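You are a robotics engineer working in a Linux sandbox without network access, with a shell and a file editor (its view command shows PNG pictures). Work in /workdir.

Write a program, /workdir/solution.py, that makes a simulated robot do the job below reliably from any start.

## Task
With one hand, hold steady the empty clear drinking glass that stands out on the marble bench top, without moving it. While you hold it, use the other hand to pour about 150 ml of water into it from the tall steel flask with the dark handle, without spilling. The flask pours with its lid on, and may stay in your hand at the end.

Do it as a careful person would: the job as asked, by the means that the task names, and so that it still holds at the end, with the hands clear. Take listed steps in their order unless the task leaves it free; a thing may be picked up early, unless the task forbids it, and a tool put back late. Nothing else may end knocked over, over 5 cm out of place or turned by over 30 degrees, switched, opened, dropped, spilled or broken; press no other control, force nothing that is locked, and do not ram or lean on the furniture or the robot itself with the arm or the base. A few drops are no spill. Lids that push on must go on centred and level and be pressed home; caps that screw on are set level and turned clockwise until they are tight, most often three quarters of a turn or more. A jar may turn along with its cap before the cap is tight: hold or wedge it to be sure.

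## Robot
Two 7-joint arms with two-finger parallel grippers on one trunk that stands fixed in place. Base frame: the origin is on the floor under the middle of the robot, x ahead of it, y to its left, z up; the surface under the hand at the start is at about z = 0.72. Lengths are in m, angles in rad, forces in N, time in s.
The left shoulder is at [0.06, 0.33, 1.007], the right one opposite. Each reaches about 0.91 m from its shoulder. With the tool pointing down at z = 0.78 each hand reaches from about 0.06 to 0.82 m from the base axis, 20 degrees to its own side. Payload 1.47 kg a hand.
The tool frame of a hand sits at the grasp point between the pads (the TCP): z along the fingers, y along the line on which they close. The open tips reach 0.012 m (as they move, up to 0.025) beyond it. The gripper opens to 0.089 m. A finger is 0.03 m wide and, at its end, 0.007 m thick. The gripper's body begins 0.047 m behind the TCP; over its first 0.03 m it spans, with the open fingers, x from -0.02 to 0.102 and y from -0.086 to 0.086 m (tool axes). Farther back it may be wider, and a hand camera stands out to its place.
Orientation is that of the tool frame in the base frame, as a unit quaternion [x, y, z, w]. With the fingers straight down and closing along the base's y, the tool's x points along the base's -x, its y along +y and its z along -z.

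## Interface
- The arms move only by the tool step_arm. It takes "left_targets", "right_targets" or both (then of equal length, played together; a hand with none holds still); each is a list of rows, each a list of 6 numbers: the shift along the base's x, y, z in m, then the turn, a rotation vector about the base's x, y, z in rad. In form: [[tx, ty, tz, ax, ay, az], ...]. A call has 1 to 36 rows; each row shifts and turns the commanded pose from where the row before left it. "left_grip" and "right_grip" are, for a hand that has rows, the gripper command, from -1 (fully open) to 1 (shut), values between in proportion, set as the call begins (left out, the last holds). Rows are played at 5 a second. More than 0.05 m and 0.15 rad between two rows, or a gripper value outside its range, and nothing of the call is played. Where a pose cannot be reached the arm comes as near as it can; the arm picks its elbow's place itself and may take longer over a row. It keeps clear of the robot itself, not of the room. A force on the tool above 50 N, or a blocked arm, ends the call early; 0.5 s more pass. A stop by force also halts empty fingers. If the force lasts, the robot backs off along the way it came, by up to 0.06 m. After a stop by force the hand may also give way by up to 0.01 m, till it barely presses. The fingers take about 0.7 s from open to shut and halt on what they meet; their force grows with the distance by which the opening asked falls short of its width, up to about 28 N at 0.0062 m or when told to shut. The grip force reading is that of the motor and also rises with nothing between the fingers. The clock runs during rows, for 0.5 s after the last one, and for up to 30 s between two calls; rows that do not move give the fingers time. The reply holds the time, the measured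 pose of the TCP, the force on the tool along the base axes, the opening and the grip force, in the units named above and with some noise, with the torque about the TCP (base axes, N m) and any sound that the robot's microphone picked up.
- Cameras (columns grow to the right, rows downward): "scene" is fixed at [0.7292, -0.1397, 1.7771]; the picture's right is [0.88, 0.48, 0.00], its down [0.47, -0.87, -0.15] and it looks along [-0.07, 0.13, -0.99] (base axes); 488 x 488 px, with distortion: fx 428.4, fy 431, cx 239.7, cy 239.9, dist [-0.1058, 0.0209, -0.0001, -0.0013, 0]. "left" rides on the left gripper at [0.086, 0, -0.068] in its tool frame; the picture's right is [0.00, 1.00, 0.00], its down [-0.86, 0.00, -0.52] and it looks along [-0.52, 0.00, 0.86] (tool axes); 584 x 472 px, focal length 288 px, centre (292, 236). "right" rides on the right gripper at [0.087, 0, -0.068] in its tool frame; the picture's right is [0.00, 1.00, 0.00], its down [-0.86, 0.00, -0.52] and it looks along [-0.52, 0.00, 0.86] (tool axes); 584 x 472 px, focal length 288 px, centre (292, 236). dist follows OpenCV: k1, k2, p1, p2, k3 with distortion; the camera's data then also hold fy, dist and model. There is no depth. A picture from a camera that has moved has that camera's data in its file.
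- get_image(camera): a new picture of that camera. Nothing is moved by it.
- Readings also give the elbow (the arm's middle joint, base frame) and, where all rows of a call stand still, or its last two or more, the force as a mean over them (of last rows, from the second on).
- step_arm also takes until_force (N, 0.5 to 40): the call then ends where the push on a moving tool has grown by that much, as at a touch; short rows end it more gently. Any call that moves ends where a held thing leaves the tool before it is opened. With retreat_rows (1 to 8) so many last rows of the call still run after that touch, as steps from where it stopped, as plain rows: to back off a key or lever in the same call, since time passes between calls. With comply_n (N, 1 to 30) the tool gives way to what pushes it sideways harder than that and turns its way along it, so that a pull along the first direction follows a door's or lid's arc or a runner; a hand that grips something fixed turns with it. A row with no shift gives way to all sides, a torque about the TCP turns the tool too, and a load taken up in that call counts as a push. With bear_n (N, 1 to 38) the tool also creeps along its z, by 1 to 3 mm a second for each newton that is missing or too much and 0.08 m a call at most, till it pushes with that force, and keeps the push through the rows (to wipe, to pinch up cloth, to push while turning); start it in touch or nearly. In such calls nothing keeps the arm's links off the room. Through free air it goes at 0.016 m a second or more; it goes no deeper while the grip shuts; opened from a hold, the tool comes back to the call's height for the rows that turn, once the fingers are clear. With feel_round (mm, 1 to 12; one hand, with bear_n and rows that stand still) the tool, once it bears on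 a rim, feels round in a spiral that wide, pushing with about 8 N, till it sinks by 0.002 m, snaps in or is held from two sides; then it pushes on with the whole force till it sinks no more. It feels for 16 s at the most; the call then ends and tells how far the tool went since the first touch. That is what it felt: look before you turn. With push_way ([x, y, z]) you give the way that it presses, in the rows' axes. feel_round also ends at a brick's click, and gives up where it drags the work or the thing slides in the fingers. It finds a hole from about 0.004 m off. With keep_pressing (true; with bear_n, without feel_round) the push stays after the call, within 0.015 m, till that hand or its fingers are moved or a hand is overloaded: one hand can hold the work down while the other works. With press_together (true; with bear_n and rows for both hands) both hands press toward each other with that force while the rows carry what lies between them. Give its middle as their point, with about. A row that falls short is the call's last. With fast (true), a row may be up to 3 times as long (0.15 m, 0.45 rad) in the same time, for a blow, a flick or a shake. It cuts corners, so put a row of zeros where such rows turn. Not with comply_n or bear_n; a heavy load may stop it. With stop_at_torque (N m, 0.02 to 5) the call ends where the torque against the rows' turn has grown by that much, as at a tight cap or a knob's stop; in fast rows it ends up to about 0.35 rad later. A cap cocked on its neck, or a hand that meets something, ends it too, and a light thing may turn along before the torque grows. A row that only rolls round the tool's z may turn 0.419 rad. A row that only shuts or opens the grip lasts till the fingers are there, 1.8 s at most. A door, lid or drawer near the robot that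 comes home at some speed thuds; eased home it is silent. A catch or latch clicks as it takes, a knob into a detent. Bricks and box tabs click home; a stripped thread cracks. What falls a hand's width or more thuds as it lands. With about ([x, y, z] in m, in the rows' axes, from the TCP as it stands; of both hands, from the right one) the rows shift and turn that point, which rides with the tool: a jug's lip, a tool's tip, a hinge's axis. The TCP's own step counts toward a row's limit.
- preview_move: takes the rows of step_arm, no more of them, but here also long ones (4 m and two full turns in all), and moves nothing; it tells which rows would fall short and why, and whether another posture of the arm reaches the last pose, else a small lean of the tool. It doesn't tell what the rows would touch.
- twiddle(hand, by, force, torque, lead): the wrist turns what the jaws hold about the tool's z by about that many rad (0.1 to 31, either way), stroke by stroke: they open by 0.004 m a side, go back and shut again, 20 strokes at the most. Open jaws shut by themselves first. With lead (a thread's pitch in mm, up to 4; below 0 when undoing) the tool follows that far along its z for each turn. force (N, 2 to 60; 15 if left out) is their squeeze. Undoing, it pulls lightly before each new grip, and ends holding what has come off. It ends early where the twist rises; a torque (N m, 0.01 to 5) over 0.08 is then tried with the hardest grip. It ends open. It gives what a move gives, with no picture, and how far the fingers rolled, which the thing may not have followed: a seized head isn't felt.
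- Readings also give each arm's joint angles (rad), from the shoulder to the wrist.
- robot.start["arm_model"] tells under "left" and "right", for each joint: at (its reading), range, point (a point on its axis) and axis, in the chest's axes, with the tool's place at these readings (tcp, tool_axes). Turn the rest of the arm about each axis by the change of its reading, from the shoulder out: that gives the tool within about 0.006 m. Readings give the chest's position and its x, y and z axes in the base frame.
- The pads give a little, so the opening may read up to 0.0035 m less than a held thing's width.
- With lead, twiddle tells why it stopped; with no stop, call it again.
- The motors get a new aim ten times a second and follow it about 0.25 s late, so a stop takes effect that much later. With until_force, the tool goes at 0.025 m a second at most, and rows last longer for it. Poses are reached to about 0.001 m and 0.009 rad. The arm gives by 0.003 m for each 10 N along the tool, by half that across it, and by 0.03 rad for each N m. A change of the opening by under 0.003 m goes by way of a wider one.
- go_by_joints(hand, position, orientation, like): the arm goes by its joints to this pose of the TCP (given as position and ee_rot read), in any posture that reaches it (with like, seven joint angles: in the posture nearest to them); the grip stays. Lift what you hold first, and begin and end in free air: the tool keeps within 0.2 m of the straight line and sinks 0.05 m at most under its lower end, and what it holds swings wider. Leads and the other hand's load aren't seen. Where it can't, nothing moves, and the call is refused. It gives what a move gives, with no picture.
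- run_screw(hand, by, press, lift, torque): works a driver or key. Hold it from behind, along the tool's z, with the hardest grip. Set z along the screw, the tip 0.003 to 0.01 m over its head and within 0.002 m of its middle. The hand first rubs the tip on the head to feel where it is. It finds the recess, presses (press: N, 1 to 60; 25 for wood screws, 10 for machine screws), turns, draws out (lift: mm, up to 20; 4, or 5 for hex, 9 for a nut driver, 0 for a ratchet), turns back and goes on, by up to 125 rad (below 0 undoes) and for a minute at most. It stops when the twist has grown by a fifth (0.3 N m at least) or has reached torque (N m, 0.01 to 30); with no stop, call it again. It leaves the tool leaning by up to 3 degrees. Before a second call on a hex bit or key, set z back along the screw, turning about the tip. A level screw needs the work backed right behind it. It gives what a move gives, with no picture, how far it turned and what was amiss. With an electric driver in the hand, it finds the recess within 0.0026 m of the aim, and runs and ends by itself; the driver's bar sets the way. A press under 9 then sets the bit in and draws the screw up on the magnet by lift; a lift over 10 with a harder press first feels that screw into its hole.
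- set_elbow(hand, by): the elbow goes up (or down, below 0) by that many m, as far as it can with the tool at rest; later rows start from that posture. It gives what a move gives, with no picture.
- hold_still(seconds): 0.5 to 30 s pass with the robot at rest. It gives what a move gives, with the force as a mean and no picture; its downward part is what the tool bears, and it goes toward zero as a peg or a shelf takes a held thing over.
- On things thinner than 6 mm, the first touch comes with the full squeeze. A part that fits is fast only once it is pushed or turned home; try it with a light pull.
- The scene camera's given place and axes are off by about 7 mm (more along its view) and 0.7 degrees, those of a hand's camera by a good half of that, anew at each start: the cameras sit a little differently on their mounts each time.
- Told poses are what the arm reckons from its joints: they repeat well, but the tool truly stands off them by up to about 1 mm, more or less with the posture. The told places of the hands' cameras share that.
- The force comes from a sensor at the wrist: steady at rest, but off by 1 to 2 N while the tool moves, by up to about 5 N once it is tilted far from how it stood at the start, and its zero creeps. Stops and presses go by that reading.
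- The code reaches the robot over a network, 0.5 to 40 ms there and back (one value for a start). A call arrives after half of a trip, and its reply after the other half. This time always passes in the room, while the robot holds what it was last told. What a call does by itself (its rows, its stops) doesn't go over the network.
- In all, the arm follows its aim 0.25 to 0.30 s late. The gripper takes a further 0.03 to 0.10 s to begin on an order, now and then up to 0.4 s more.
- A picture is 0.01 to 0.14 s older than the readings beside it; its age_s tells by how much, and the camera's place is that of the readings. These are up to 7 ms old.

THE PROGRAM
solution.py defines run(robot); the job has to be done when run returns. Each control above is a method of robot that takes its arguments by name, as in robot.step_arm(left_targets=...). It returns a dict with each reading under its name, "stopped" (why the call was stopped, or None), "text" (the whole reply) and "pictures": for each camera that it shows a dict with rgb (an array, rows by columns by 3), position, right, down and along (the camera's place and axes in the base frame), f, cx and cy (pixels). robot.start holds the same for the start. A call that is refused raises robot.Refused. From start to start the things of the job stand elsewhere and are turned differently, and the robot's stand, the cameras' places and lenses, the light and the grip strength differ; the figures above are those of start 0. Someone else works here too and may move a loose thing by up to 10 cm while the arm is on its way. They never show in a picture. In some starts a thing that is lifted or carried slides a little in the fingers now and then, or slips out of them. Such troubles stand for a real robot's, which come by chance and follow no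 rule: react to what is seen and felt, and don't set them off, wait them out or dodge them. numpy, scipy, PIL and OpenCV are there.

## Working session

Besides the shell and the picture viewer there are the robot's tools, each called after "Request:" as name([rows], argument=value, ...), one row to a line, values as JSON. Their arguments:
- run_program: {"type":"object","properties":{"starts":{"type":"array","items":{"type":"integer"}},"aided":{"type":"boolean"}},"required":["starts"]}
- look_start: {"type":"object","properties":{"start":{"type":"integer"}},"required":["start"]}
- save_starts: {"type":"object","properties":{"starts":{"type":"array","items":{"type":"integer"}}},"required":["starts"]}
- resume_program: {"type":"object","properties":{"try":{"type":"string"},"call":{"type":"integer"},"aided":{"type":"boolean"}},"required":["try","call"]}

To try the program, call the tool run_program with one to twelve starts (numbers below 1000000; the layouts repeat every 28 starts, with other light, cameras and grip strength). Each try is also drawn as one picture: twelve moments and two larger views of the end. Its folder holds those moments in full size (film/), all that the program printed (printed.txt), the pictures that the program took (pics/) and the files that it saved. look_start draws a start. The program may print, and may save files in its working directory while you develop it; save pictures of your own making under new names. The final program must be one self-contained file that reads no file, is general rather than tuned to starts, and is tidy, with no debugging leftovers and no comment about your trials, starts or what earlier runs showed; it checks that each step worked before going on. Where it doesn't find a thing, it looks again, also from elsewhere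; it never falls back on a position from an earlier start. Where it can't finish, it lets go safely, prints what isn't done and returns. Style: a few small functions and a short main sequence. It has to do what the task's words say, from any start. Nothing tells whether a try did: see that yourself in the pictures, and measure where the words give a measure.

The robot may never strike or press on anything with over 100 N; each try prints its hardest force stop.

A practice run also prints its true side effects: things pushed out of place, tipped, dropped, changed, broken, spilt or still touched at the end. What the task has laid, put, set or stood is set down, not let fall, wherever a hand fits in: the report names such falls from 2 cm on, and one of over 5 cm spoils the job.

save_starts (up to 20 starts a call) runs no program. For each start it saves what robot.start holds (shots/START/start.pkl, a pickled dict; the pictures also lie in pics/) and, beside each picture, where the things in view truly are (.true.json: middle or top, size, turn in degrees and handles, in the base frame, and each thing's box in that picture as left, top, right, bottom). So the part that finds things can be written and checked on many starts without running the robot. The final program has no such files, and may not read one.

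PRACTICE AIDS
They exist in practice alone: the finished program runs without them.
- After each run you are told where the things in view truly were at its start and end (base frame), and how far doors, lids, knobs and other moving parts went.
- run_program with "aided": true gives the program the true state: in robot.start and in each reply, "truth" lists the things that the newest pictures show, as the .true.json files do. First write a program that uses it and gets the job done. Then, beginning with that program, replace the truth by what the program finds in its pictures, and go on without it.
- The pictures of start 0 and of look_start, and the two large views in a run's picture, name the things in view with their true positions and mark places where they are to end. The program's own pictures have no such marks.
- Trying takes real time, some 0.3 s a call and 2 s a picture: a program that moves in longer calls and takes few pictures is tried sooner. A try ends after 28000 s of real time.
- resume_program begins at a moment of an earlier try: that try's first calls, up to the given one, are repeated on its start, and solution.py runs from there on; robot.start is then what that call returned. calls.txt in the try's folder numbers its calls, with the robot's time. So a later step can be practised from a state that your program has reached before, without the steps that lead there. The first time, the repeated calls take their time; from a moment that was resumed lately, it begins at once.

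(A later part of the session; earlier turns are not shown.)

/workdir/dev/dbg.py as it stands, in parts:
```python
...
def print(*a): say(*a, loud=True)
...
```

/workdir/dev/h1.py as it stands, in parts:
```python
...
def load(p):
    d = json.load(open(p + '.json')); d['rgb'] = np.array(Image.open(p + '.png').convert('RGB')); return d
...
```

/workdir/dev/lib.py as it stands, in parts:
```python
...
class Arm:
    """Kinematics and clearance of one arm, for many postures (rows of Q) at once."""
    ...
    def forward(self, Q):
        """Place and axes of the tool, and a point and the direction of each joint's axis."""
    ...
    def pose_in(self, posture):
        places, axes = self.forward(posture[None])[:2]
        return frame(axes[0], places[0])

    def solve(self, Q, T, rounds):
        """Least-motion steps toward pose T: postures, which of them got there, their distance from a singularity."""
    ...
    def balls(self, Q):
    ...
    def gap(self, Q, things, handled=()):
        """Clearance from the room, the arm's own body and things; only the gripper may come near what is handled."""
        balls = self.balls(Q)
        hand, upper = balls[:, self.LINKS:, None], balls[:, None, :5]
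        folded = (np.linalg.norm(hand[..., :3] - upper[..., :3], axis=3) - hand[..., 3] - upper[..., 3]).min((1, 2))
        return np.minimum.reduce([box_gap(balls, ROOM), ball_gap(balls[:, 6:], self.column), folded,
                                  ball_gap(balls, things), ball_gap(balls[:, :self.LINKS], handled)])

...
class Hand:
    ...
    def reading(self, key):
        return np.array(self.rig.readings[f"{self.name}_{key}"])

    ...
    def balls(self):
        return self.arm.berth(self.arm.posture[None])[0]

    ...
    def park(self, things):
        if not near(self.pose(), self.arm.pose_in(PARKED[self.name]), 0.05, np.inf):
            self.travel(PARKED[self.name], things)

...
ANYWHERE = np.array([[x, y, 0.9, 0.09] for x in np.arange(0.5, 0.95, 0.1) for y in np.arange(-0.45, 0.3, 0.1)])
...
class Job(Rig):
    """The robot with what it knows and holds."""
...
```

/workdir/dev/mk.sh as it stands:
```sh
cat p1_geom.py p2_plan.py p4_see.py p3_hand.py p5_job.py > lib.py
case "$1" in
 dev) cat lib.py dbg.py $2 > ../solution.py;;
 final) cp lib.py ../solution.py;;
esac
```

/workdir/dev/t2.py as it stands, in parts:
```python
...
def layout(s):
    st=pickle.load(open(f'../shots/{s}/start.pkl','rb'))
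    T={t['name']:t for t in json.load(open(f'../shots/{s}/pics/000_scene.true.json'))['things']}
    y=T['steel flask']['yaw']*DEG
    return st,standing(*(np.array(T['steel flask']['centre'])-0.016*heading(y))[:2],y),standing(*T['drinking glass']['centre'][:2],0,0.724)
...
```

```bash
cd /workdir; for d in runs/036_*; do echo "== $d"; grep -E "\] (  leg|swing|travel|elbow|plan |  holds)" $d/verbose.txt | awk '/leg/ { if ($5>0.25) print; else n++; next } /swing/ { if ($6>0.2) print; next } /travel/ { if ($6>0.12 || $4=="False") print; next } {print} END {print n, "legs on aim"}' | sed 's/elbows.*//' | cut -c1-190; done
```

```text
== runs/036_start1032
[8] plan Fetch right 0.83 way 105 0s
[25]   holds up True Fetch right 0.81 way 105 was Fetch right 0.83 way 105
[68] elbow left off 0.13 -> 0.03 goal [ 1.71 -0.69 -0.94  2.3  -1.74  0.76 -1.69] was [ 1.57 -0.59 -0.87  2.3  -1.69  0.64 -1.66] 
[68]   holds up True Fetch right 0.76 way 105 was Fetch right 0.82 way 105
8 legs on aim
== runs/036_start2018
[13] plan Fetch right 0.70 way 105 1s
[28]   leg right off 1.01 [ 1.68  1.34 -1.92  1.58 -0.05  1.06  1.18] [ 0.59 -0.14  1.25]
[28] swing right True off 1.01 [ 1.68  1.34 -1.92  1.58 -0.05  1.06  1.18]
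[32] elbow right off 0.94 -> 0.02 goal [ 1.65  1.48 -1.78  1.52  0.02  1.13  1.33] was [ 1.52  0.78 -1.04  1.45 -0.92  1.44  1.84] 
[32]   holds up True Fetch right 0.73 way 105 was Fetch right 0.70 way 105
[76]   holds up True Fetch right 0.86 way 105 was Fetch right 0.74 way 105
6 legs on aim
== runs/036_start2020
[9] plan Shift right 0.70 (0.660,-0.360,0.720,y-180,t0.0) sweep -4 5s
[25]   leg right off 1.12 [ 1.38  0.95 -1.36  1.14 -0.66  1.77  1.48] [ 0.56 -0.19  1.25]
[25] swing right True off 1.12 [ 1.38  0.95 -1.36  1.14 -0.66  1.77  1.48]
[26] elbow right off 1.06 -> 1.06 goal [ 1.35  1.1  -1.25  1.14 -0.54  1.8   1.63] was [ 0.89  0.78 -0.2   1.07 -1.24  2.17  1.89] 
[26] travel right True off 1.06
[26]   holds up True Shift right 0.74 (0.660,-0.360,0.720,y-180,t0.0) sweep -3 was Shift right 0.70 (0.660,-0.360,0.720,y-180,t0.0) sweep -4
[74] plan Fetch right 0.68 way 90 0s
[79]   holds up True Fetch right 0.68 way 90 was Fetch right 0.68 way 90
[127]   holds up True Fetch right 0.68 way 90 was Fetch right 0.68 way 90
7 legs on aim
== runs/036_start2022
[8] plan Shift right 0.68 (0.500,-0.280,0.720,y165,t0.0) sweep 51 3s
[19]   leg right off 0.74 [ 1.14 -0.72 -0.54  1.91  0.75  0.27 -2.17] [ 0.49 -0.2   1.5 ]
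[24]   holds up True Shift right 0.66 (0.500,-0.280,0.720,y165,t0.0) sweep 51 was Shift right 0.68 (0.500,-0.280,0.720,y165,t0.0) sweep 51
[73] plan Fetch right 0.56 way 75 1s
[81]   leg right off 0.53 [ 1.17  0.7  -0.98  0.98 -0.77  2.27  1.27] [ 0.48 -0.23  1.26]
[83]   leg right off 0.55 [ 1.24  0.92 -1.02  0.87 -0.89  2.36  1.47] [ 0.46 -0.15  1.25]
[83] swing right True off 0.55 [ 1.24  0.92 -1.02  0.87 -0.89  2.36  1.47]
[86] elbow right off 0.56 -> 0.02 goal [ 1.29  1.04 -0.94  0.91 -0.69  2.41  1.71] was [ 1.07  0.92 -0.39  0.87 -1.    2.58  1.88] 
[86]   holds up True Fetch right 0.56 way 75 was Fetch right 0.56 way 75
[133]   holds up True Fetch right 0.75 way 75 was Fetch right 0.71 way 75
10 legs on aim
== runs/036_start2025
[8] plan Shift right 0.68 (0.420,-0.360,0.720,y-15,t0.0) sweep -70 4s
[23]   leg right off 0.86 [-1.29 -0.43  1.49  1.53 -0.78  1.05  0.88] [ 0.62 -0.21  1.32]
[28]   holds up True Shift right 0.79 (0.420,-0.360,0.720,y-15,t0.0) sweep -70 was Shift right 0.68 (0.420,-0.360,0.720,y-15,t0.0) sweep -70
[80] plan Fetch right 0.62 way 105 0s
[88]   leg right off 1.12 [-1.84  1.3   1.91  1.65  0.26  1.4  -1.26] [ 0.48 -0.5   1.25]
[88] swing right True off 1.12 [-1.84  1.3   1.91  1.65  0.26  1.4  -1.26]
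[89] elbow right off 1.05 -> 1.05 goal [-1.89  1.43  1.76  1.69  0.15  1.48 -1.4 ] was [-1.52  0.52  0.71  1.59  1.02  1.99 -2.02] 
[89] travel right True off 1.05
[89]   holds up False None was Fetch right 0.62 way 105
[89] plan Fetch right 0.59 way 105 0s
[96]   leg right off 1.26 [ 1.07 -1.08 -1.16  1.63  0.44  1.49 -1.38] [ 0.42 -0.5   1.32]
[98]   leg right off 0.44 [ 1.07 -1.   -1.27  1.62  0.54  1.58 -1.42] [ 0.42 -0.5   1.3 ]
[100]   leg right off 0.49 [ 1.26 -1.19 -1.31  1.64  0.38  1.45 -1.35] [ 0.48 -0.5   1.25]
[100] swing right True off 0.49 [ 1.26 -1.19 -1.31  1.64  0.38  1.45 -1.35]
[102] elbow right off 0.48 -> 0.01 goal [ 1.23 -1.31 -1.46  1.67  0.27  1.51 -1.49] was [ 1.29 -0.83 -1.86  1.63  0.71  1.73 -1.83] 
[102]   holds up True Fetch right 0.59 way 105 was Fetch right 0.59 way 105
[147] elbow left off 0.14 -> 0.02 goal [-1.33  0.87  2.31  2.42 -1.75  1.03 -1.67] was [-1.46  0.76  2.36  2.41 -1.69  0.89 -1.66] 
[147]   holds up True Fetch right 0.72 way 105 was Fetch right 0.73 way 105
8 legs on aim
== runs/036_start2026
[7] plan Shift left 0.64 (0.420,-0.360,0.720,y-15,t0.0) sweep -59 8s
[24] elbow left off 0.18 -> 0.03 goal [-0.16  0.95  1.73  1.87  0.92 -0.95 -1.71] was [-0.19  0.78  1.61  1.91  0.94 -0.82 -1.53] 
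[24]   holds up True Shift left 0.71 (0.420,-0.360,0.720,y-15,t0.0) sweep -59 was Shift left 0.64 (0.420,-0.360,0.720,y-15,t0.0) sweep -59
[72] plan Fetch right 0.65 way 120 0s
[82]   leg right off 0.54 [ 1.26 -1.18 -1.31  1.65  0.39  1.43 -1.36] [ 0.48 -0.5   1.25]
[82] swing right True off 0.54 [ 1.26 -1.18 -1.31  1.65  0.39  1.43 -1.36]
[85] elbow right off 0.52 -> 0.03 goal [ 1.23 -1.3  -1.47  1.69  0.28  1.49 -1.51] was [ 1.31 -0.78 -1.91  1.64  0.76  1.74 -1.86] 
[85]   holds up True Fetch right 0.70 way 120 was Fetch right 0.65 way 120
[125]   leg left off 0.77 [ 2.3  -1.12 -0.54  2.28 -1.72  1.97 -1.74] [0.41 0.12 1.25]
[125] swing left True off 0.77 [ 2.3  -1.12 -0.54  2.28 -1.72  1.97 -1.74]
[128] elbow left off 0.84 -> 0.01 goal [ 2.37 -1.09 -0.72  2.49 -1.75  1.94 -1.44] was [ 1.54 -0.68 -0.33  2.48 -1.4   1.25 -1.44] 
[128]   holds up True Fetch right 0.87 way 120 was Fetch right 0.87 way 120
8 legs on aim
== runs/036_start2028
[8] plan Shift left 0.08 (0.420,-0.360,0.720,y-15,t0.0) sweep -70 12s
[24]   holds up True Shift left 0.45 (0.420,-0.360,0.720,y-15,t0.0) sweep -69 was Shift left 0.08 (0.420,-0.360,0.720,y-15,t0.0) sweep -70
[76] plan Fetch right 0.82 way 120 0s
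[91]   leg right off 0.55 [-1.87  1.12  1.79  1.64  0.46  1.45 -1.4 ] [ 0.49 -0.49  1.25]
[91] swing right True off 0.55 [-1.87  1.12  1.79  1.64  0.46  1.45 -1.4 ]
[94] elbow right off 0.52 -> 0.00 goal [-1.89  1.24  1.63  1.69  0.34  1.5  -1.55] was [-1.77  0.72  1.15  1.64  0.82  1.78 -1.9 ] 
[94]   holds up True Fetch right 0.68 way 120 was Fetch right 0.82 way 120
[140]   holds up True Fetch right 0.84 way 120 was Fetch right 0.88 way 120
11 legs on aim
== runs/036_start2029
[7] plan Fetch right 0.79 way 75 0s
[22]   holds up True Fetch right 0.85 way 75 was Fetch right 0.79 way 75
[65] elbow left off 0.17 -> 0.01 goal [ 1.62  0.6  -1.71  1.87 -1.43 -0.77 -1.35] was [ 1.66  0.43 -1.64  1.88 -1.52 -0.61 -1.39] 
[65]   holds up True Fetch right 0.83 way 75 was Fetch right 0.84 way 75
8 legs on aim
== runs/036_start2032
[9] plan Shift left 0.78 (0.500,-0.200,0.720,y-15,t0.0) sweep -56 3s
[24]   holds up True Shift left 0.83 (0.500,-0.200,0.720,y-15,t0.0) sweep -55 was Shift left 0.78 (0.500,-0.200,0.720,y-15,t0.0) sweep -56
[74] plan Fetch right 0.87 way 120 0s
[82]   leg right off 0.76 [ 1.45 -1.16 -1.25  1.82  0.38  1.09 -1.37] [ 0.55 -0.37  1.25]
[82] swing right True off 0.76 [ 1.45 -1.16 -1.25  1.82  0.38  1.09 -1.37]
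[85] elbow right off 0.71 -> 0.04 goal [ 1.44 -1.27 -1.41  1.94  0.31  1.05 -1.53] was [ 1.51 -0.57 -1.86  1.87  1.02  1.47 -1.98] 
[85]   holds up True Fetch right 0.87 way 120 was Fetch right 0.87 way 120
[129]   holds up True Fetch right 0.90 way 120 was Fetch right 0.90 way 120
8 legs on aim
== runs/036_start2033
[8] plan Fetch right 0.73 way 105 0s
[21]   holds up True Fetch right 0.67 way 105 was Fetch right 0.73 way 105
[63]   holds up True Fetch right 0.82 way 105 was Fetch right 0.80 way 105
6 legs on aim
== runs/036_start2035
[8] plan Shift right 0.56 (0.580,-0.280,0.720,y-75,t0.0) sweep 12 7s
[22]   leg right off 0.86 [ 1.13 -1.35 -0.64  2.41 -1.5   1.07  0.59] [ 0.48 -0.4   1.24]
[23]   leg right off 0.70 [ 1.22 -1.44 -0.65  2.5  -1.63  0.98  0.88] [ 0.48 -0.35  1.25]
[23] swing right True off 0.70 [ 1.22 -1.44 -0.65  2.5  -1.63  0.98  0.88]
[26] elbow right off 0.80 -> 0.01 goal [ 1.05 -1.62 -0.89  2.78 -1.89  0.88  0.94] was [ 0.45 -0.95 -0.7   2.67 -1.95  0.08  1.39] 
[26]   holds up True Shift right 0.52 (0.580,-0.280,0.720,y-75,t0.0) sweep 12 was Shift right 0.56 (0.580,-0.280,0.720,y-75,t0.0) sweep 12
[75] plan Fetch right 0.48 way 90 0s
[82]   leg right off 2.97 [-1.39 -0.47  0.46  2.43 -1.25 -1.35  1.14] [ 0.47 -0.4   1.25]
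[82] swing right True off 2.97 [-1.39 -0.47  0.46  2.43 -1.25 -1.35  1.14]
[84] elbow right off 3.07 -> 3.07 goal [-1.4  -0.25  0.53  2.7  -1.15 -1.41  0.65] was [-0.24 -0.84 -0.22  2.79  1.92  0.69 -2.21] 
[84] travel right True off 3.07
[84]   holds up False None was Fetch right 0.48 way 90
[84] plan Fetch right 0.61 way 90 0s
[94]   holds up True Fetch right 0.60 way 90 was Fetch right 0.61 way 90
[135]   leg left off 0.51 [ 0.8   0.31 -1.05  1.38 -1.18 -0.19 -1.47] [0.76 0.26 1.39]
[139]   holds up True Fetch right 0.64 way 90 was Fetch right 0.78 way 90
8 legs on aim
== runs/036_start2037
[12] plan Fetch right 0.52 way 75 0s
[25]   leg right off 3.97 [-0.61 -0.26 -0.03  1.99 -0.92 -0.12 -0.16] [ 0.56 -0.6   1.35]
[34]   leg right off 3.29 [-1.04 -0.18  0.31  2.    0.14 -0.89  1.42] [ 0.43 -0.67  1.5 ]
[42]   leg right off 3.01 [-1.06 -0.19  0.23  2.25 -1.3  -1.19  1.04] [ 0.51 -0.44  1.25]
[42] swing right True off 3.01 [-1.06 -0.19  0.23  2.25 -1.3  -1.19  1.04]
[43] elbow right off 3.08 -> 3.08 goal [-1.05  0.03  0.22  2.44 -1.2  -1.28  0.61] was [-0.12 -0.53 -0.43  2.56  1.88  0.79 -2.29] 
[43] travel right True off 3.08
[43]   holds up False None was Fetch right 0.52 way 75
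[43] plan Fetch right 0.39 way 105 1s
[47]   leg right off 1.82 [ 0.89 -1.06 -0.97  2.52 -0.11 -0.15 -0.7 ] [ 0.54 -0.44  1.25]
[47] swing right True off 1.82 [ 0.89 -1.06 -0.97  2.52 -0.11 -0.15 -0.7 ]
[49] elbow right off 2.15 -> 2.15 goal [ 0.99 -1.24 -1.29  2.63 -0.24 -0.26 -0.91] was [ 0.12 -0.46 -0.6   2.47  1.91  0.75 -2.35] 
[49] travel right True off 2.15
[49]   holds up False None was Fetch right 0.39 way 105
[49] plan Fetch right 0.39 way 105 0s
[53]   leg right off 1.41 [ 0.89 -1.06 -0.89  2.51  0.3  -0.14 -1.04] [ 0.54 -0.44  1.25]
[53] swing right True off 1.41 [ 0.89 -1.06 -0.89  2.51  0.3  -0.14 -1.04]
[54] elbow right off 1.75 -> 1.75 goal [ 1.   -1.28 -1.19  2.64  0.16 -0.26 -1.26] was [ 0.11 -0.46 -0.6   2.47  1.91  0.75 -2.35] 
[54] travel right True off 1.75
[54]   holds up False None was Fetch right 0.39 way 105
[54] plan Fetch right 0.39 way 105 0s
[59]   leg right off 1.45 [ 0.79 -0.99 -0.99  2.45 -0.36 -0.04 -0.44] [ 0.53 -0.48  1.25]
[64]   leg right off 1.41 [ 0.91 -1.06 -1.09  2.47 -0.71 -0.14 -0.18] [ 0.53 -0.44  1.25]
[64] swing right True off 1.41 [ 0.91 -1.06 -1.09  2.47 -0.71 -0.14 -0.18]
[65] elbow right off 1.46 -> 1.46 goal [ 0.99 -1.14 -1.42  2.57 -0.84 -0.29 -0.36] was [ 0.38  0.31 -1.25  2.31 -1.06 -1.49  0.78] 
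[65] travel right True off 1.46
[65]   holds up False None was Fetch right 0.39 way 105
[65] plan Fetch right 0.39 way 105 2s
[72]   holds up True Fetch right 0.39 way 105 was Fetch right 0.39 way 105
[118] elbow left off 0.12 -> 0.02 goal [-0.54  0.52  1.58  1.86 -1.75  0.89 -1.6 ] was [-0.54  0.4   1.5   1.86 -1.66  0.78 -1.59] 
[118]   holds up True Fetch right 0.38 way 105 was Fetch right 0.38 way 105
8 legs on aim
```

```bash
cd /workdir/dev; export OMP_NUM_THREADS=1 OPENBLAS_NUM_THREADS=1; cat > w5.py <<'EOF'
from t2 import *
import glob,re
st,F,G=layout(0)
arms={h:Arm(st,h) for h in('left','right')}
rows=[]
for f in sorted(glob.glob('/workdir/runs/036*/verbose.txt')):
    for l in open(f):
        m=re.search(r'  leg (\w+) off ([\d.]+) \[(.*?)\]',l)
        if m: rows.append((m[1],float(m[2]),np.array(m[3].split(),float)))
out=[]
for h,off,q in rows:
    a=arms[h]; p,R,pts,ax=a.forward(q[None])
    out.append((pts[0,3,2]-p[0,2],f"{h[0]} off {off:.2f} {'XXX' if off>0.25 else '   '} q {q} tcp {p[0]} elbow {pts[0,3]} wrist {pts[0,4]} gap {a.gap(q[None],())[0]:.2f} ag {a.solve(q[None],a.pose_in(q),0)[2][0]:.3f}"))
for d,l in sorted(set(out)): print(f'{d:.2f}',l)
EOF
python3 w5.py
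```

```text
-0.44 l off 0.04     q [ 0.58 -0.25 -0.54  0.67 -0.41  0.98 -2.59] tcp [0.36 0.47 1.75] elbow [0.05 0.37 1.3 ] wrist [0.13 0.41 1.64] gap 0.18 ag 0.022
-0.24 l off 0.01     q [ 1.2   0.2  -1.35  1.23 -1.3  -0.22 -1.59] tcp [0.66 0.19 1.54] elbow [0.13 0.28 1.29] wrist [0.44 0.29 1.46] gap 0.18 ag 0.012
-0.24 r off 0.74 XXX q [ 1.14 -0.72 -0.54  1.91  0.75  0.27 -2.17] tcp [ 0.49 -0.2   1.5 ] elbow [ 0.02 -0.49  1.26] wrist [ 0.29 -0.33  1.42] gap 0.26 ag 0.092
-0.24 l off 0.01     q [-0.18 -0.45 -0.11  1.63 -1.16  0.75 -1.55] tcp [0.45 0.57 1.54] elbow [-0.02  0.32  1.29] wrist [0.25 0.41 1.49] gap 0.05 ag 0.101
-0.19 r off 3.29 XXX q [-1.04 -0.18  0.31  2.    0.14 -0.89  1.42] tcp [ 0.43 -0.67  1.5 ] elbow [ 0.07 -0.32  1.3 ] wrist [ 0.33 -0.56  1.29] gap 0.21 ag 0.076
-0.16 r off 0.70 XXX q [ 1.22 -1.44 -0.65  2.5  -1.63  0.98  0.88] tcp [ 0.48 -0.35  1.25] elbow [-0.01 -0.61  1.09] wrist [ 0.23 -0.43  1.27] gap 0.17 ag 0.124
-0.16 r off 1.01 XXX q [ 1.68  1.34 -1.92  1.58 -0.05  1.06  1.18] tcp [ 0.58 -0.14  1.25] elbow [ 0.08 -0.05  1.09] wrist [0.39 0.03 1.22] gap 0.04 ag 0.098
-0.16 l off 0.07     q [-0.36 -0.67  0.27  1.89 -2.07 -0.33 -0.74] tcp [0.47 0.18 1.43] elbow [-0.07  0.27  1.27] wrist [0.23 0.28 1.45] gap 0.12 ag 0.040
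-0.16 r off 1.26 XXX q [ 1.07 -1.08 -1.16  1.63  0.44  1.49 -1.38] tcp [ 0.42 -0.5   1.32] elbow [-0.02 -0.57  1.16] wrist [ 0.27 -0.71  1.31] gap 0.27 ag 0.102
-0.15 r off 1.12 XXX q [-1.84  1.3   1.91  1.65  0.26  1.4  -1.26] tcp [ 0.48 -0.5   1.25] elbow [ 0.03 -0.61  1.1 ] wrist [ 0.35 -0.72  1.23] gap 0.23 ag 0.105
-0.13 r off 0.86 XXX q [ 1.13 -1.35 -0.64  2.41 -1.5   1.07  0.59] tcp [ 0.48 -0.41  1.24] elbow [-0.03 -0.59  1.11] wrist [ 0.23 -0.44  1.29] gap 0.19 ag 0.134
-0.12 r off 0.44 XXX q [ 1.07 -1.   -1.27  1.62  0.54  1.58 -1.42] tcp [ 0.42 -0.5   1.3 ] elbow [-0.01 -0.56  1.18] wrist [ 0.28 -0.72  1.3 ] gap 0.28 ag 0.101
-0.12 r off 0.49 XXX q [ 1.26 -1.19 -1.31  1.64  0.38  1.45 -1.35] tcp [ 0.48 -0.5   1.25] elbow [ 0.03 -0.6   1.13] wrist [ 0.34 -0.72  1.23] gap 0.23 ag 0.104
-0.12 r off 0.54 XXX q [ 1.26 -1.18 -1.31  1.65  0.39  1.43 -1.36] tcp [ 0.48 -0.5   1.25] elbow [ 0.03 -0.6   1.13] wrist [ 0.34 -0.71  1.23] gap 0.23 ag 0.104
-0.11 r off 0.76 XXX q [ 1.45 -1.16 -1.25  1.82  0.38  1.09 -1.37] tcp [ 0.55 -0.36  1.25] elbow [ 0.08 -0.6   1.14] wrist [ 0.41 -0.58  1.24] gap 0.23 ag 0.110
-0.11 l off 0.51 XXX q [ 0.8   0.31 -1.05  1.38 -1.18 -0.19 -1.47] tcp [0.76 0.27 1.39] elbow [0.17 0.28 1.28] wrist [0.51 0.33 1.36] gap 0.12 ag 0.017
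-0.11 r off 0.55 XXX q [-1.87  1.12  1.79  1.64  0.46  1.45 -1.4 ] tcp [ 0.49 -0.49  1.25] elbow [ 0.03 -0.59  1.14] wrist [ 0.35 -0.71  1.24] gap 0.23 ag 0.103
-0.09 r off 0.55 XXX q [ 1.24  0.92 -1.02  0.87 -0.89  2.36  1.47] tcp [ 0.46 -0.15  1.25] elbow [ 0.18 -0.11  1.16] wrist [0.45 0.11 1.24] gap 0.14 ag 0.055
-0.08 r off 0.01     q [-0.06 -0.46 -0.33  1.59  0.78  1.73 -1.57] tcp [ 0.4  -0.32  1.38] elbow [-0.03 -0.34  1.29] wrist [ 0.23 -0.47  1.5 ] gap 0.21 ag 0.103
-0.08 r off 1.12 XXX q [ 1.38  0.95 -1.36  1.14 -0.66  1.77  1.48] tcp [ 0.56 -0.19  1.25] elbow [ 0.16 -0.1   1.17] wrist [0.46 0.05 1.25] gap 0.12 ag 0.070
-0.08 r off 1.41 XXX q [ 0.91 -1.06 -1.09  2.47 -0.71 -0.14 -0.18] tcp [ 0.53 -0.44  1.25] elbow [-0.05 -0.55  1.17] wrist [ 0.29 -0.5   1.17] gap 0.18 ag 0.084
-0.07 r off 1.82 XXX q [ 0.89 -1.06 -0.97  2.52 -0.11 -0.15 -0.7 ] tcp [ 0.53 -0.44  1.25] elbow [-0.06 -0.54  1.18] wrist [ 0.28 -0.47  1.19] gap 0.17 ag 0.121
-0.07 l off 0.77 XXX q [ 2.3  -1.12 -0.54  2.28 -1.72  1.97 -1.74] tcp [0.41 0.12 1.25] elbow [0.24 0.49 1.18] wrist [0.19 0.19 1.34] gap 0.13 ag 0.144
-0.07 r off 1.41 XXX q [ 0.89 -1.06 -0.89  2.51  0.3  -0.14 -1.04] tcp [ 0.53 -0.44  1.25] elbow [-0.06 -0.54  1.18] wrist [ 0.28 -0.45  1.21] gap 0.16 ag 0.107
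-0.06 r off 0.06     q [-2.34  1.04  2.27  2.6  -0.03 -0.19 -0.69] tcp [ 0.52 -0.42  1.25] elbow [-0.08 -0.53  1.18] wrist [ 0.27 -0.44  1.19] gap 0.16 ag 0.113
-0.06 r off 1.45 XXX q [ 0.79 -0.99 -0.99  2.45 -0.36 -0.04 -0.44] tcp [ 0.53 -0.48  1.25] elbow [-0.07 -0.52  1.19] wrist [ 0.28 -0.5   1.2 ] gap 0.18 ag 0.113
-0.05 r off 0.02     q [ 1.87 -1.   -0.55  2.26  1.51 -1.11 -1.95] tcp [ 0.47 -0.19  1.25] elbow [ 0.15 -0.53  1.2 ] wrist [ 0.23 -0.22  1.34] gap 0.17 ag 0.095
-0.05 r off 3.97 XXX q [-0.61 -0.26 -0.03  1.99 -0.92 -0.12 -0.16] tcp [ 0.56 -0.6   1.35] elbow [ 0.04 -0.32  1.3 ] wrist [ 0.32 -0.53  1.33] gap 0.19 ag 0.021
-0.05 r off 0.86 XXX q [-1.29 -0.43  1.49  1.53 -0.78  1.05  0.88] tcp [ 0.62 -0.21  1.32] elbow [ 0.08 -0.2   1.28] wrist [ 0.4  -0.1   1.37] gap 0.13 ag 0.061
-0.04 l off 0.00     q [ 0.   -0.32 -0.12  1.5  -0.38  1.4  -2.49] tcp [0.48 0.48 1.35] elbow [0.02 0.34 1.3 ] wrist [0.3  0.38 1.5 ] gap 0.05 ag 0.096
-0.04 r off 0.11     q [-2.63  0.93  2.25  2.55 -1.43 -0.29  0.71] tcp [ 0.47 -0.39  1.25] elbow [-0.11 -0.47  1.21] wrist [ 0.24 -0.5   1.19] gap 0.16 ag 0.016
-0.04 r off 0.53 XXX q [ 1.17  0.7  -0.98  0.98 -0.77  2.27  1.27] tcp [ 0.48 -0.23  1.25] elbow [ 0.18 -0.15  1.21] wrist [0.47 0.01 1.32] gap 0.16 ag 0.062
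-0.04 r off 0.06     q [-1.96  0.71  1.88  1.36  0.1   1.61 -0.62] tcp [ 0.48 -0.51  1.28] elbow [ 0.04 -0.51  1.24] wrist [ 0.31 -0.65  1.41] gap 0.25 ag 0.071
-0.04 l off 0.10     q [-1.4   0.96  2.47  2.24 -1.52  1.11 -2.  ] tcp [0.49 0.11 1.25] elbow [0.13 0.54 1.21] wrist [0.28 0.24 1.32] gap 0.22 ag 0.136
-0.04 r off 0.00     q [ 1.01  0.66 -0.59  0.93 -1.    2.4   1.41] tcp [ 0.48 -0.22  1.25] elbow [ 0.2  -0.16  1.21] wrist [0.47 0.03 1.31] gap 0.13 ag 0.062
-0.04 l off 0.01     q [-0.03 -0.31 -0.03  1.55 -0.47  1.35 -2.44] tcp [0.5  0.46 1.34] elbow [0.02 0.33 1.3 ] wrist [0.32 0.35 1.49] gap 0.06 ag 0.100
-0.03 r off 0.08     q [-1.69 -0.13  1.59  1.81 -0.5  -0.18 -0.08] tcp [ 0.72 -0.3   1.33] elbow [ 0.12 -0.3   1.3 ] wrist [ 0.47 -0.33  1.29] gap 0.23 ag 0.026
-0.03 l off 0.02     q [ 0.02 -0.27 -0.09  1.46 -0.49  1.51 -2.39] tcp [0.48 0.48 1.34] elbow [0.03 0.34 1.3 ] wrist [0.32 0.36 1.5 ] gap 0.04 ag 0.096
-0.03 r off 0.03     q [-1.   -0.16  0.41  1.68  2.   -0.51  1.96] tcp [ 0.41 -0.75  1.33] elbow [ 0.08 -0.32  1.3 ] wrist [ 0.36 -0.51  1.39] gap 0.21 ag 0.034
-0.03 l off 0.07     q [ 0.35  0.02 -0.7   1.16  0.84  2.04 -1.96] tcp [0.47 0.27 1.33] elbow [0.11 0.35 1.3 ] wrist [0.38 0.44 1.5 ] gap 0.05 ag 0.056
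-0.02 r off 0.05     q [-0.99  0.86  2.39  2.38 -2.01  2.43  1.71] tcp [ 0.44 -0.25  1.25] elbow [ 0.2  -0.48  1.23] wrist [ 0.21 -0.13  1.26] gap 0.12 ag 0.120
-0.02 r off 0.01     q [ 0.86  0.55 -0.27  1.18 -1.34  2.19  1.73] tcp [ 0.55 -0.23  1.25] elbow [ 0.2  -0.19  1.23] wrist [0.48 0.02 1.26] gap 0.16 ag 0.086
-0.02 l off 0.09     q [-0.53  0.78  2.04  1.77  1.42 -0.84 -2.07] tcp [ 0.52 -0.06  1.25] elbow [0.25 0.38 1.23] wrist [0.31 0.06 1.35] gap 0.16 ag 0.062
-0.02 l off 0.07     q [ 1.6  -0.81 -0.75  2.16 -1.45  0.87 -2.06] tcp [0.53 0.13 1.25] elbow [0.1  0.51 1.24] wrist [0.32 0.25 1.32] gap 0.23 ag 0.118
-0.01 l off 0.05     q [-0.52  0.76  2.    1.77  1.39 -0.79 -2.08] tcp [ 0.53 -0.07  1.25] elbow [0.25 0.38 1.23] wrist [0.32 0.05 1.34] gap 0.17 ag 0.057
-0.01 r off 0.02     q [-0.39 -0.17 -0.04  1.96 -0.85 -0.09 -0.07] tcp [ 0.64 -0.52  1.32] elbow [ 0.06 -0.33  1.3 ] wrist [ 0.38 -0.48  1.31] gap 0.18 ag 0.019
-0.01 l off 0.03     q [ 1.31 -0.7  -0.7   2.   -1.21  1.08 -2.14] tcp [0.56 0.28 1.27] elbow [0.05 0.49 1.26] wrist [0.33 0.31 1.37] gap 0.14 ag 0.122
-0.00 r off 0.03     q [ 1.15  0.67 -1.21  1.19 -0.58  1.8   0.69] tcp [ 0.56 -0.33  1.23] elbow [ 0.19 -0.17  1.23] wrist [ 0.52 -0.1   1.32] gap 0.18 ag 0.068
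0.00 l off 0.02     q [-0.44 -0.76  0.43  1.99 -2.45 -0.77 -0.41] tcp [0.41 0.15 1.25] elbow [-0.08  0.24  1.25] wrist [0.23 0.23 1.42] gap 0.10 ag 0.091
0.00 r off 0.02     q [ 1.11  0.48 -0.96  1.09 -0.65  2.16  1.06] tcp [ 0.48 -0.31  1.25] elbow [ 0.17 -0.2   1.25] wrist [ 0.47 -0.09  1.38] gap 0.18 ag 0.066
0.00 l off 0.01     q [-0.06 -0.16 -0.03  1.39 -0.18  1.5  -1.99] tcp [0.52 0.42 1.3 ] elbow [0.07 0.33 1.3 ] wrist [0.36 0.36 1.49] gap 0.07 ag 0.088
0.01 l off 0.02     q [-1.11  0.65  2.33  1.88  1.69 -1.13  1.16] tcp [0.52 0.16 1.25] elbow [0.16 0.45 1.26] wrist [0.29 0.14 1.38] gap 0.19 ag 0.084
0.01 r off 0.06     q [-2.45  0.74  2.12  2.42 -1.25 -0.27  0.55] tcp [ 0.54 -0.42  1.23] elbow [-0.05 -0.48  1.24] wrist [ 0.3  -0.51  1.19] gap 0.19 ag 0.030
0.02 l off 0.02     q [-0.2   0.49  1.06  1.01  0.04  1.48 -1.48] tcp [ 0.54 -0.03  1.24] elbow [0.23 0.32 1.25] wrist [0.49 0.15 1.41] gap 0.20 ag 0.046
0.02 r off 0.07     q [-1.56 -0.44  1.85  1.54 -0.88  0.89  1.47] tcp [ 0.67 -0.14  1.25] elbow [ 0.11 -0.19  1.27] wrist [ 0.43 -0.07  1.31] gap 0.14 ag 0.073
0.02 l off 0.01     q [-0.17  0.47  0.7   1.01  0.3   1.31 -1.96] tcp [0.64 0.03 1.23] elbow [0.23 0.32 1.25] wrist [0.54 0.21 1.38] gap 0.17 ag 0.052
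0.02 l off 0.03     q [ 1.13  0.48 -1.56  1.4  -1.71 -1.04 -1.09] tcp [0.63 0.14 1.25] elbow [0.17 0.23 1.27] wrist [0.49 0.31 1.38] gap 0.13 ag 0.053
0.02 r off 0.06     q [-1.89  0.84  1.97  2.26  0.04  0.04 -0.97] tcp [ 0.63 -0.38  1.2 ] elbow [ 0.04 -0.54  1.22] wrist [ 0.38 -0.44  1.2 ] gap 0.21 ag 0.131
0.02 l off 0.14     q [ 0.41  0.04 -0.34  1.35 -0.28  1.19 -2.11] tcp [0.64 0.34 1.28] elbow [0.12 0.32 1.3 ] wrist [0.44 0.3  1.44] gap 0.11 ag 0.080
0.02 l off 0.09     q [-0.56  0.15  1.38  1.53 -1.26  1.43 -1.96] tcp [0.6  0.14 1.27] elbow [0.13 0.31 1.3 ] wrist [0.38 0.07 1.38] gap 0.24 ag 0.034
0.02 l off 0.02     q [-1.05  0.54  2.05  1.87 -1.49  0.89 -1.91] tcp [0.57 0.   1.25] elbow [0.17 0.42 1.27] wrist [0.36 0.13 1.33] gap 0.25 ag 0.102
0.02 l off 0.03     q [-0.7   0.37  1.39  1.7   1.09 -0.14 -0.03] tcp [0.7  0.07 1.25] elbow [0.18 0.36 1.28] wrist [0.46 0.15 1.28] gap 0.21 ag 0.035
0.02 l off 0.02     q [ 0.03 -0.42  0.3   2.03 -0.62  0.67 -2.19] tcp [0.56 0.2  1.27] elbow [-0.01  0.32  1.3 ] wrist [0.31 0.21 1.35] gap 0.18 ag 0.113
0.03 l off 0.01     q [ 1.59  0.46 -1.84  1.55 -1.82 -0.92 -0.99] tcp [0.58 0.09 1.25] elbow [0.11 0.21 1.28] wrist [0.44 0.25 1.39] gap 0.14 ag 0.053
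0.03 r off 0.05     q [ 0.99  0.68 -1.47  1.29  0.08  1.19 -0.29] tcp [ 0.67 -0.43  1.21] elbow [ 0.21 -0.2   1.23] wrist [ 0.53 -0.26  1.34] gap 0.21 ag 0.066
0.03 l off 0.01     q [-0.54  0.28  1.04  1.67  0.29  0.13 -0.57] tcp [0.72 0.07 1.25] elbow [0.17 0.35 1.28] wrist [0.48 0.18 1.27] gap 0.20 ag 0.050
0.03 r off 0.02     q [-0.83  0.59  1.26  1.4   0.64  1.43 -1.73] tcp [ 0.57 -0.09  1.21] elbow [ 0.22 -0.43  1.24] wrist [ 0.55 -0.33  1.3 ] gap 0.30 ag 0.075
0.03 l off 0.02     q [ 0.7  -0.19 -0.8   1.52  0.34  1.35 -2.08] tcp [0.56 0.34 1.27] elbow [0.07 0.37 1.3 ] wrist [0.39 0.42 1.44] gap 0.06 ag 0.067
0.04 r off 0.00     q [ 0.25 -0.39 -0.52  1.49 -0.18  1.94 -2.44] tcp [ 0.35 -0.5   1.26] elbow [-0.   -0.37  1.3 ] wrist [ 0.26 -0.48  1.5 ] gap 0.22 ag 0.096
0.04 r off 0.01     q [ 0.25 -0.39 -0.52  1.49 -0.18  1.94 -2.44] tcp [ 0.35 -0.5   1.26] elbow [-0.   -0.37  1.3 ] wrist [ 0.26 -0.48  1.5 ] gap 0.22 ag 0.096
0.04 r off 0.02     q [ 0.6  -0.4  -1.17  2.21 -1.47 -0.77  0.91] tcp [ 0.54 -0.44  1.25] elbow [ 0.01 -0.42  1.28] wrist [ 0.32 -0.57  1.2 ] gap 0.22 ag 0.060
0.04 r off 0.01     q [-1.17  0.5   1.42  1.62  0.24  0.49 -1.43] tcp [ 0.74 -0.28  1.22] elbow [ 0.17 -0.45  1.26] wrist [ 0.51 -0.38  1.29] gap 0.22 ag 0.078
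0.04 r off 0.03     q [-0.77  0.72  2.12  2.15 -1.85  2.34  1.28] tcp [ 0.48 -0.2   1.21] elbow [ 0.21 -0.42  1.25] wrist [ 0.26 -0.07  1.27] gap 0.14 ag 0.111
0.04 r off 2.97 XXX q [-1.39 -0.47  0.46  2.43 -1.25 -1.35  1.14] tcp [ 0.47 -0.4   1.25] elbow [ 0.07 -0.24  1.29] wrist [ 0.25 -0.53  1.22] gap 0.13 ag 0.113
0.04 l off 0.02     q [ 0.03 -0.44  0.43  2.13 -0.69  0.47 -2.16] tcp [0.54 0.1  1.25] elbow [-0.02  0.31  1.29] wrist [0.3  0.16 1.32] gap 0.17 ag 0.091
0.04 l off 0.00     q [ 0.03 -0.21 -0.54  1.35 -0.12  1.98 -2.47] tcp [0.35 0.55 1.26] elbow [0.04 0.36 1.3 ] wrist [0.28 0.51 1.51] gap 0.12 ag 0.083
0.04 l off 0.01     q [ 0.03 -0.21 -0.54  1.35 -0.12  1.98 -2.47] tcp [0.35 0.55 1.26] elbow [0.04 0.36 1.3 ] wrist [0.28 0.51 1.51] gap 0.12 ag 0.083
0.04 l off 0.06     q [ 0.03 -0.21 -0.54  1.35 -0.12  1.98 -2.47] tcp [0.35 0.55 1.26] elbow [0.04 0.36 1.3 ] wrist [0.28 0.51 1.51] gap 0.12 ag 0.083
0.04 l off 0.00     q [-0.98  0.48  1.96  1.83 -1.46  0.96 -1.92] tcp [0.58 0.01 1.23] elbow [0.17 0.4  1.28] wrist [0.37 0.12 1.33] gap 0.26 ag 0.091
0.05 r off 0.03     q [-0.79  0.19  0.93  1.47 -0.02  0.77 -1.75] tcp [ 0.72 -0.28  1.24] elbow [ 0.15 -0.36  1.29] wrist [ 0.49 -0.33  1.36] gap 0.24 ag 0.063
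0.05 l off 0.04     q [ 1.88 -0.14 -1.31  1.82  1.2   0.25 -1.4 ] tcp [0.63 0.02 1.25] elbow [0.12 0.34 1.3 ] wrist [0.41 0.15 1.3 ] gap 0.24 ag 0.036
0.05 l off 0.05     q [-0.24 -0.15  0.58  1.88 -0.77  0.39 -2.19] tcp [0.64 0.12 1.26] elbow [0.07 0.3  1.3 ] wrist [0.4  0.19 1.32] gap 0.19 ag 0.067
0.05 l off 0.07     q [-0.17 -0.03  0.09  1.42  0.23  1.32 -1.78] tcp [0.6  0.32 1.25] elbow [0.1  0.33 1.3 ] wrist [0.43 0.36 1.44] gap 0.09 ag 0.089
0.05 l off 0.05     q [-0.21 -0.26  0.46  2.02 -0.57  0.29 -2.39] tcp [0.62 0.16 1.25] elbow [0.04 0.3  1.3 ] wrist [0.38 0.22 1.3 ] gap 0.18 ag 0.063
0.05 l off 0.01     q [-0.07 -0.37  0.42  2.1  -0.64  0.38 -2.26] tcp [0.58 0.13 1.25] elbow [0.  0.3 1.3] wrist [0.33 0.19 1.31] gap 0.17 ag 0.079
0.05 r off 0.06     q [ 1.08  0.24 -0.99  1.21 -0.49  2.05  0.81] tcp [ 0.48 -0.36  1.23] elbow [ 0.14 -0.26  1.28] wrist [ 0.46 -0.2   1.43] gap 0.22 ag 0.063
0.05 r off 0.04     q [ 0.8   0.28 -1.26  1.3   0.1   1.3  -0.8 ] tcp [ 0.62 -0.5   1.23] elbow [ 0.16 -0.3   1.28] wrist [ 0.47 -0.4   1.42] gap 0.18 ag 0.046
0.05 r off 0.09     q [-0.66 -0.08  0.17  2.16 -1.13 -0.94  0.92] tcp [ 0.6  -0.36  1.25] elbow [ 0.09 -0.34  1.3 ] wrist [ 0.38 -0.5   1.2 ] gap 0.23 ag 0.077
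0.05 l off 0.25     q [ 0.56 -0.02 -0.42  1.35 -0.1   1.49 -2.24] tcp [0.57 0.28 1.25] elbow [0.11 0.33 1.3 ] wrist [0.42 0.28 1.46] gap 0.16 ag 0.079
0.05 r off 3.01 XXX q [-1.06 -0.19  0.23  2.25 -1.3  -1.19  1.04] tcp [ 0.51 -0.44  1.25] elbow [ 0.07 -0.32  1.3 ] wrist [ 0.29 -0.57  1.21] gap 0.20 ag 0.100
0.06 r off 0.03     q [-0.66  0.23  0.72  1.32  0.6   1.4  -1.72] tcp [ 0.62 -0.21  1.23] elbow [ 0.16 -0.37  1.28] wrist [ 0.5  -0.37  1.39] gap 0.29 ag 0.074
0.06 r off 0.01     q [-0.24  0.4   1.51  1.61 -1.49  2.16  0.26] tcp [ 0.5  -0.12  1.22] elbow [ 0.19 -0.31  1.28] wrist [0.31 0.02 1.33] gap 0.20 ag 0.061
0.07 l off 0.06     q [-0.56  0.32  1.35  1.36 -0.94  1.52 -2.06] tcp [0.61 0.17 1.22] elbow [0.17 0.34 1.28] wrist [0.44 0.14 1.4 ] gap 0.22 ag 0.049
0.07 l off 0.02     q [-0.06  0.12  0.06  1.19  0.08  1.66 -2.22] tcp [0.58 0.31 1.23] elbow [0.15 0.33 1.29] wrist [0.46 0.33 1.45] gap 0.09 ag 0.073
0.07 l off 0.01     q [-0.18  0.18  0.64  1.52  0.46  0.75 -2.29] tcp [0.65 0.01 1.22] elbow [0.16 0.32 1.29] wrist [0.47 0.17 1.33] gap 0.24 ag 0.079
0.08 l off 0.03     q [-0.08  0.14  0.25  1.18 -0.03  1.73 -1.98] tcp [0.56 0.26 1.21] elbow [0.15 0.32 1.29] wrist [0.46 0.28 1.45] gap 0.14 ag 0.072
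0.08 r off 0.06     q [ 1.   -0.37 -0.99  1.5  -0.18  1.78  0.27] tcp [ 0.45 -0.43  1.21] elbow [ 0.05 -0.42  1.29] wrist [ 0.36 -0.46  1.45] gap 0.27 ag 0.067
0.08 l off 0.02     q [-0.51  0.49  1.88  1.8  -1.4   1.24 -1.91] tcp [ 0.46 -0.11  1.19] elbow [0.19 0.35 1.27] wrist [0.27 0.01 1.32] gap 0.23 ag 0.083
0.09 r off 0.05     q [-0.95 -0.27  0.14  2.13 -1.66 -0.74  0.4 ] tcp [ 0.53 -0.5   1.21] elbow [ 0.05 -0.3   1.3 ] wrist [ 0.29 -0.56  1.28] gap 0.18 ag 0.058
```

```bash
cd /workdir/dev; cat > probe.py <<'EOF'


def run(robot):
    job = Job(robot); rng = np.random.default_rng(int(robot.start['right_joint angles'][0] * 1e4) % 1000)
    for hand in (job.right, job.left): hand.park(ANYWHERE)
    hand, arm = job.right, job.right.arm
    things = np.vstack([ANYWHERE + (0, 0, 0, 0.02), job.left.balls()])
    data = []
    for n in range(450):
        q0 = arm.posture.copy(); zmin = rng.choice([1.12, 1.2, 1.25])
        for _ in range(400):
            like = q0 + rng.normal(0, 0.3, 7)
            like[1] += 0.15 * np.sign(q0[1]) * rng.random()
            if (like < arm.low + 0.15).any() or (like > arm.high - 0.15).any(): continue
            Q = np.linspace(q0, like, 8); p, R, _, _ = arm.forward(Q)
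            if p[-1, 2] < min(zmin, p[0, 2] + 0.03) or p[-1, 2] > max(1.4, p[0, 2] - 0.03) or p[-1, 0] < min(0.35, p[0, 0] + 0.02) or p[:, 2].min() < min(p[0, 2], p[-1, 2]) - 0.01: continue
            if abs(R[-1, 2, 2] + 0.2) > max(0.45, abs(R[0, 2, 2] + 0.2) - 0.05): continue
            if arm.gap(Q, things)[1:].min() > min(0.04, arm.gap(Q[:1], things)[0]): break
        else: continue
        T = arm.pose_in(like); t0 = job.readings['clock']
        try:
            r = robot.go_by_joints(hand='right', position=T[:3, 3].tolist(), like=like.tolist(), orientation=Rotation.from_matrix(T[:3, :3]).as_quat().tolist())
            job.readings = r; arm.posture = hand.reading('joint angles')
            data.append((q0, like, arm.posture.copy(), r['clock'] - t0, r['text']))
        except robot.Refused as e:
            data.append((q0, like, None, 0, str(e)))
    pickle.dump(data, open('probe.pkl', 'wb'))
EOF
sh mk.sh dev probe.py
```

```text
(no output)
```

Request:
run_program(starts=[2016,2017,2019])

```text
start 2016: the program ran to its end; ended at 691 s after 454 calls; force stops 0; side effects: none; picture: runs/037_start2016/film.png
truly, at the start (base frame, m): drinking glass middle [0.855, 0.081, 0.79], turned -90.0 degrees; steel flask middle [0.749, -0.169, 0.866], turned -107.0 degrees; flask lid middle [0.754, -0.154, 1.012], turned -107.0 degrees
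truly, at the end (base frame, m): drinking glass middle [0.855, 0.081, 0.79], turned -90.0 degrees; steel flask middle [0.749, -0.169, 0.866], turned -107.0 degrees

start 2017: the program ran to its end; ended at 699 s after 454 calls; force stops 0; side effects: none; picture: runs/037_start2017/film.png
truly, at the start (base frame, m): drinking glass middle [0.736, 0.045, 0.79], turned -90.0 degrees; steel flask middle [0.63, -0.183, 0.866], turned 31.0 degrees; flask lid middle [0.617, -0.191, 1.012], turned 31.0 degrees
truly, at the end (base frame, m): drinking glass middle [0.736, 0.045, 0.79], turned -90.0 degrees; steel flask middle [0.63, -0.183, 0.866], turned 31.0 degrees; flask lid middle [0.617, -0.191, 1.012], turned 31.0 degrees

start 2019: the program ran to its end; ended at 690 s after 454 calls; force stops 0; side effects: none; picture: runs/037_start2019/film.png
truly, at the start (base frame, m): drinking glass middle [0.686, 0.015, 0.79], turned -90.0 degrees; steel flask middle [0.689, -0.267, 0.866], turned -64.0 degrees; flask lid middle [0.682, -0.253, 1.012], turned -64.0 degrees
truly, at the end (base frame, m): drinking glass middle [0.686, 0.015, 0.79], turned -90.0 degrees; steel flask middle [0.689, -0.267, 0.866], turned -64.0 degrees; flask lid middle [0.682, -0.253, 1.012], turned -64.0 degrees
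```

```bash
cd /workdir/dev; export OMP_NUM_THREADS=1 OPENBLAS_NUM_THREADS=1; cat > w6.py <<'EOF'
from t2 import *
import glob
from PIL import Image, ImageDraw
st,F,G=layout(0); a=Arm(st,'right')
D=[d for f in sorted(glob.glob('/workdir/runs/037*/probe.pkl')) for d in pickle.load(open(f,'rb'))]
print(len(D), 'refused', sum(d[2] is None for d in D), set(d[4][:150] for d in D if d[2] is None))
D=[d for d in D if d[2] is not None]
Q0,L,Q1=(np.array([d[i] for d in D]) for i in range(3))
off=np.abs(Q1-L).max(1); bad=off>0.25
p0,_,e0,_=a.forward(Q0); p,R,e,_=a.forward(L); _,_,e1,_=a.forward(Q1)
ag=np.array([a.solve(l[None],a.pose_in(l),0)[2][0] for l in L])
print('bad',bad.mean())
feat={'elbow z':e[:,3,2],'elbow-tool':e[:,3,2]-p[:,2],'elbow-low':e[:,3,2]-np.minimum(p[:,2],p0[:,2]),'elbow sink':e[:,3,2]-e0[:,3,2],'elbow x':e[:,3,0],'elbow y':e[:,3,1],'wrist-tool':e[:,4,2]-p[:,2],'wrist sink':e[:,4,2]-e0[:,4,2],'ag':ag,'gap':a.gap(L,()), 'step':np.abs(L-Q0).max(1)}
for i in range(7): feat[f'q{i+1}']=L[:,i]
for k,v in feat.items():
    o=np.argsort(v); ch=np.array_split(o,12)
    print(f'{k:11s}',' '.join(f'{v[c].mean():5.2f}:{bad[c].mean()*100:3.0f}' for c in ch))
EOF
python3 w6.py
```

```text
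1350 refused 34 {'it found no way there; nothing moved'}
bad 0.06458966565349544
elbow z      1.11: 25  1.16: 19  1.19: 10  1.22:  7  1.23:  5  1.25:  0  1.26:  2  1.27:  0  1.28:  0  1.29:  2  1.30:  3  1.30:  5
elbow-tool  -0.20: 25 -0.14: 16 -0.11:  6 -0.09:  6 -0.08:  5 -0.06:  4 -0.04:  6 -0.03:  3 -0.01:  1  0.01:  1  0.04:  2  0.09:  1
elbow-low   -0.16: 27 -0.10: 14 -0.08:  6 -0.06:  5 -0.04:  6 -0.02:  5 -0.01:  3  0.01:  3  0.02:  2  0.04:  4  0.07:  2  0.11:  1
elbow sink  -0.08: 42 -0.04:  5 -0.03:  5 -0.02:  3 -0.01:  3 -0.00:  1 -0.00:  9  0.00:  2  0.01:  4  0.02:  2  0.03:  2  0.06:  1
elbow x     -0.14: 17 -0.07:  5 -0.02:  2  0.03:  5  0.07:  5  0.10:  8  0.13:  6  0.16:  5  0.19:  5  0.22:  3  0.25:  4  0.30: 14
elbow y     -0.56: 22 -0.47:  4 -0.41:  6 -0.37:  4 -0.35:  5 -0.33:  3 -0.31:  5 -0.28:  4 -0.26:  1 -0.23:  3 -0.20:  6 -0.13: 16
wrist-tool  -0.09: 15 -0.05: 10 -0.02: 14 -0.01:  5  0.01:  5  0.02:  5  0.03:  6  0.05:  5  0.06:  5  0.08:  4  0.11:  4  0.15:  1
wrist sink  -0.14: 14 -0.08: 14 -0.05:  4 -0.04:  5 -0.02:  5 -0.01:  2  0.01:  5  0.02:  7  0.04:  9  0.05:  5  0.08:  6  0.13:  4
ag           0.01: 12  0.02:  6  0.03:  6  0.04:  5  0.05:  5  0.05:  5  0.06:  5  0.07:  4  0.08:  2  0.09:  7  0.10:  6  0.13: 15
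gap          0.06: 15  0.09:  8  0.12:  5  0.14:  4  0.15:  5  0.17:  5  0.18:  8  0.19: 10  0.20:  3  0.22:  7  0.23:  2  0.26:  5
step         0.23:  1  0.29:  4  0.33:  4  0.36:  5  0.40:  3  0.43:  8  0.46:  7  0.49: 12  0.53:  6  0.58:  6  0.64: 11  0.77: 11
q1          -1.37:  8 -0.75:  5 -0.45:  6 -0.24:  3 -0.05:  5  0.15:  6  0.35:  4  0.54:  6  0.72:  7  0.94:  8  1.27: 10  1.98:  8
q2          -1.22: 29 -0.90:  9 -0.71:  2 -0.56:  0 -0.40:  1 -0.22:  1  0.01:  6  0.27:  2  0.42:  1  0.59:  5  0.77:  6  0.99: 17
q3          -1.83:  6 -1.05: 10 -0.73:  9 -0.46:  6 -0.20:  6  0.02:  9  0.19:  3  0.38:  5  0.54:  4  0.76:  7  1.05:  4  1.72:  7
q4           0.41: 13  0.72:  4  0.96:  5  1.16:  5  1.33:  3  1.49:  5  1.68:  7  1.84:  3  1.99:  4  2.17:  8  2.35: 11  2.60: 11
q5          -1.99:  9 -1.55:  9 -1.25:  7 -0.91:  4 -0.36:  5  0.55: 13  0.98:  6  1.22:  7  1.46:  6  1.72:  7  2.00:  2  2.46:  3
q6          -1.19:  6 -0.76:  6 -0.47:  5 -0.19:  7  0.01:  8  0.21:  8  0.44:  4  0.68:  5  0.95:  8  1.27:  6  1.71:  3  2.43: 10
q7          -2.61:  8 -2.19:  4 -1.83:  4 -1.42:  5 -0.92: 10 -0.52:  8 -0.17:  7  0.17:  4  0.57:  9  1.18:  6  1.87:  8  2.49:  5
```

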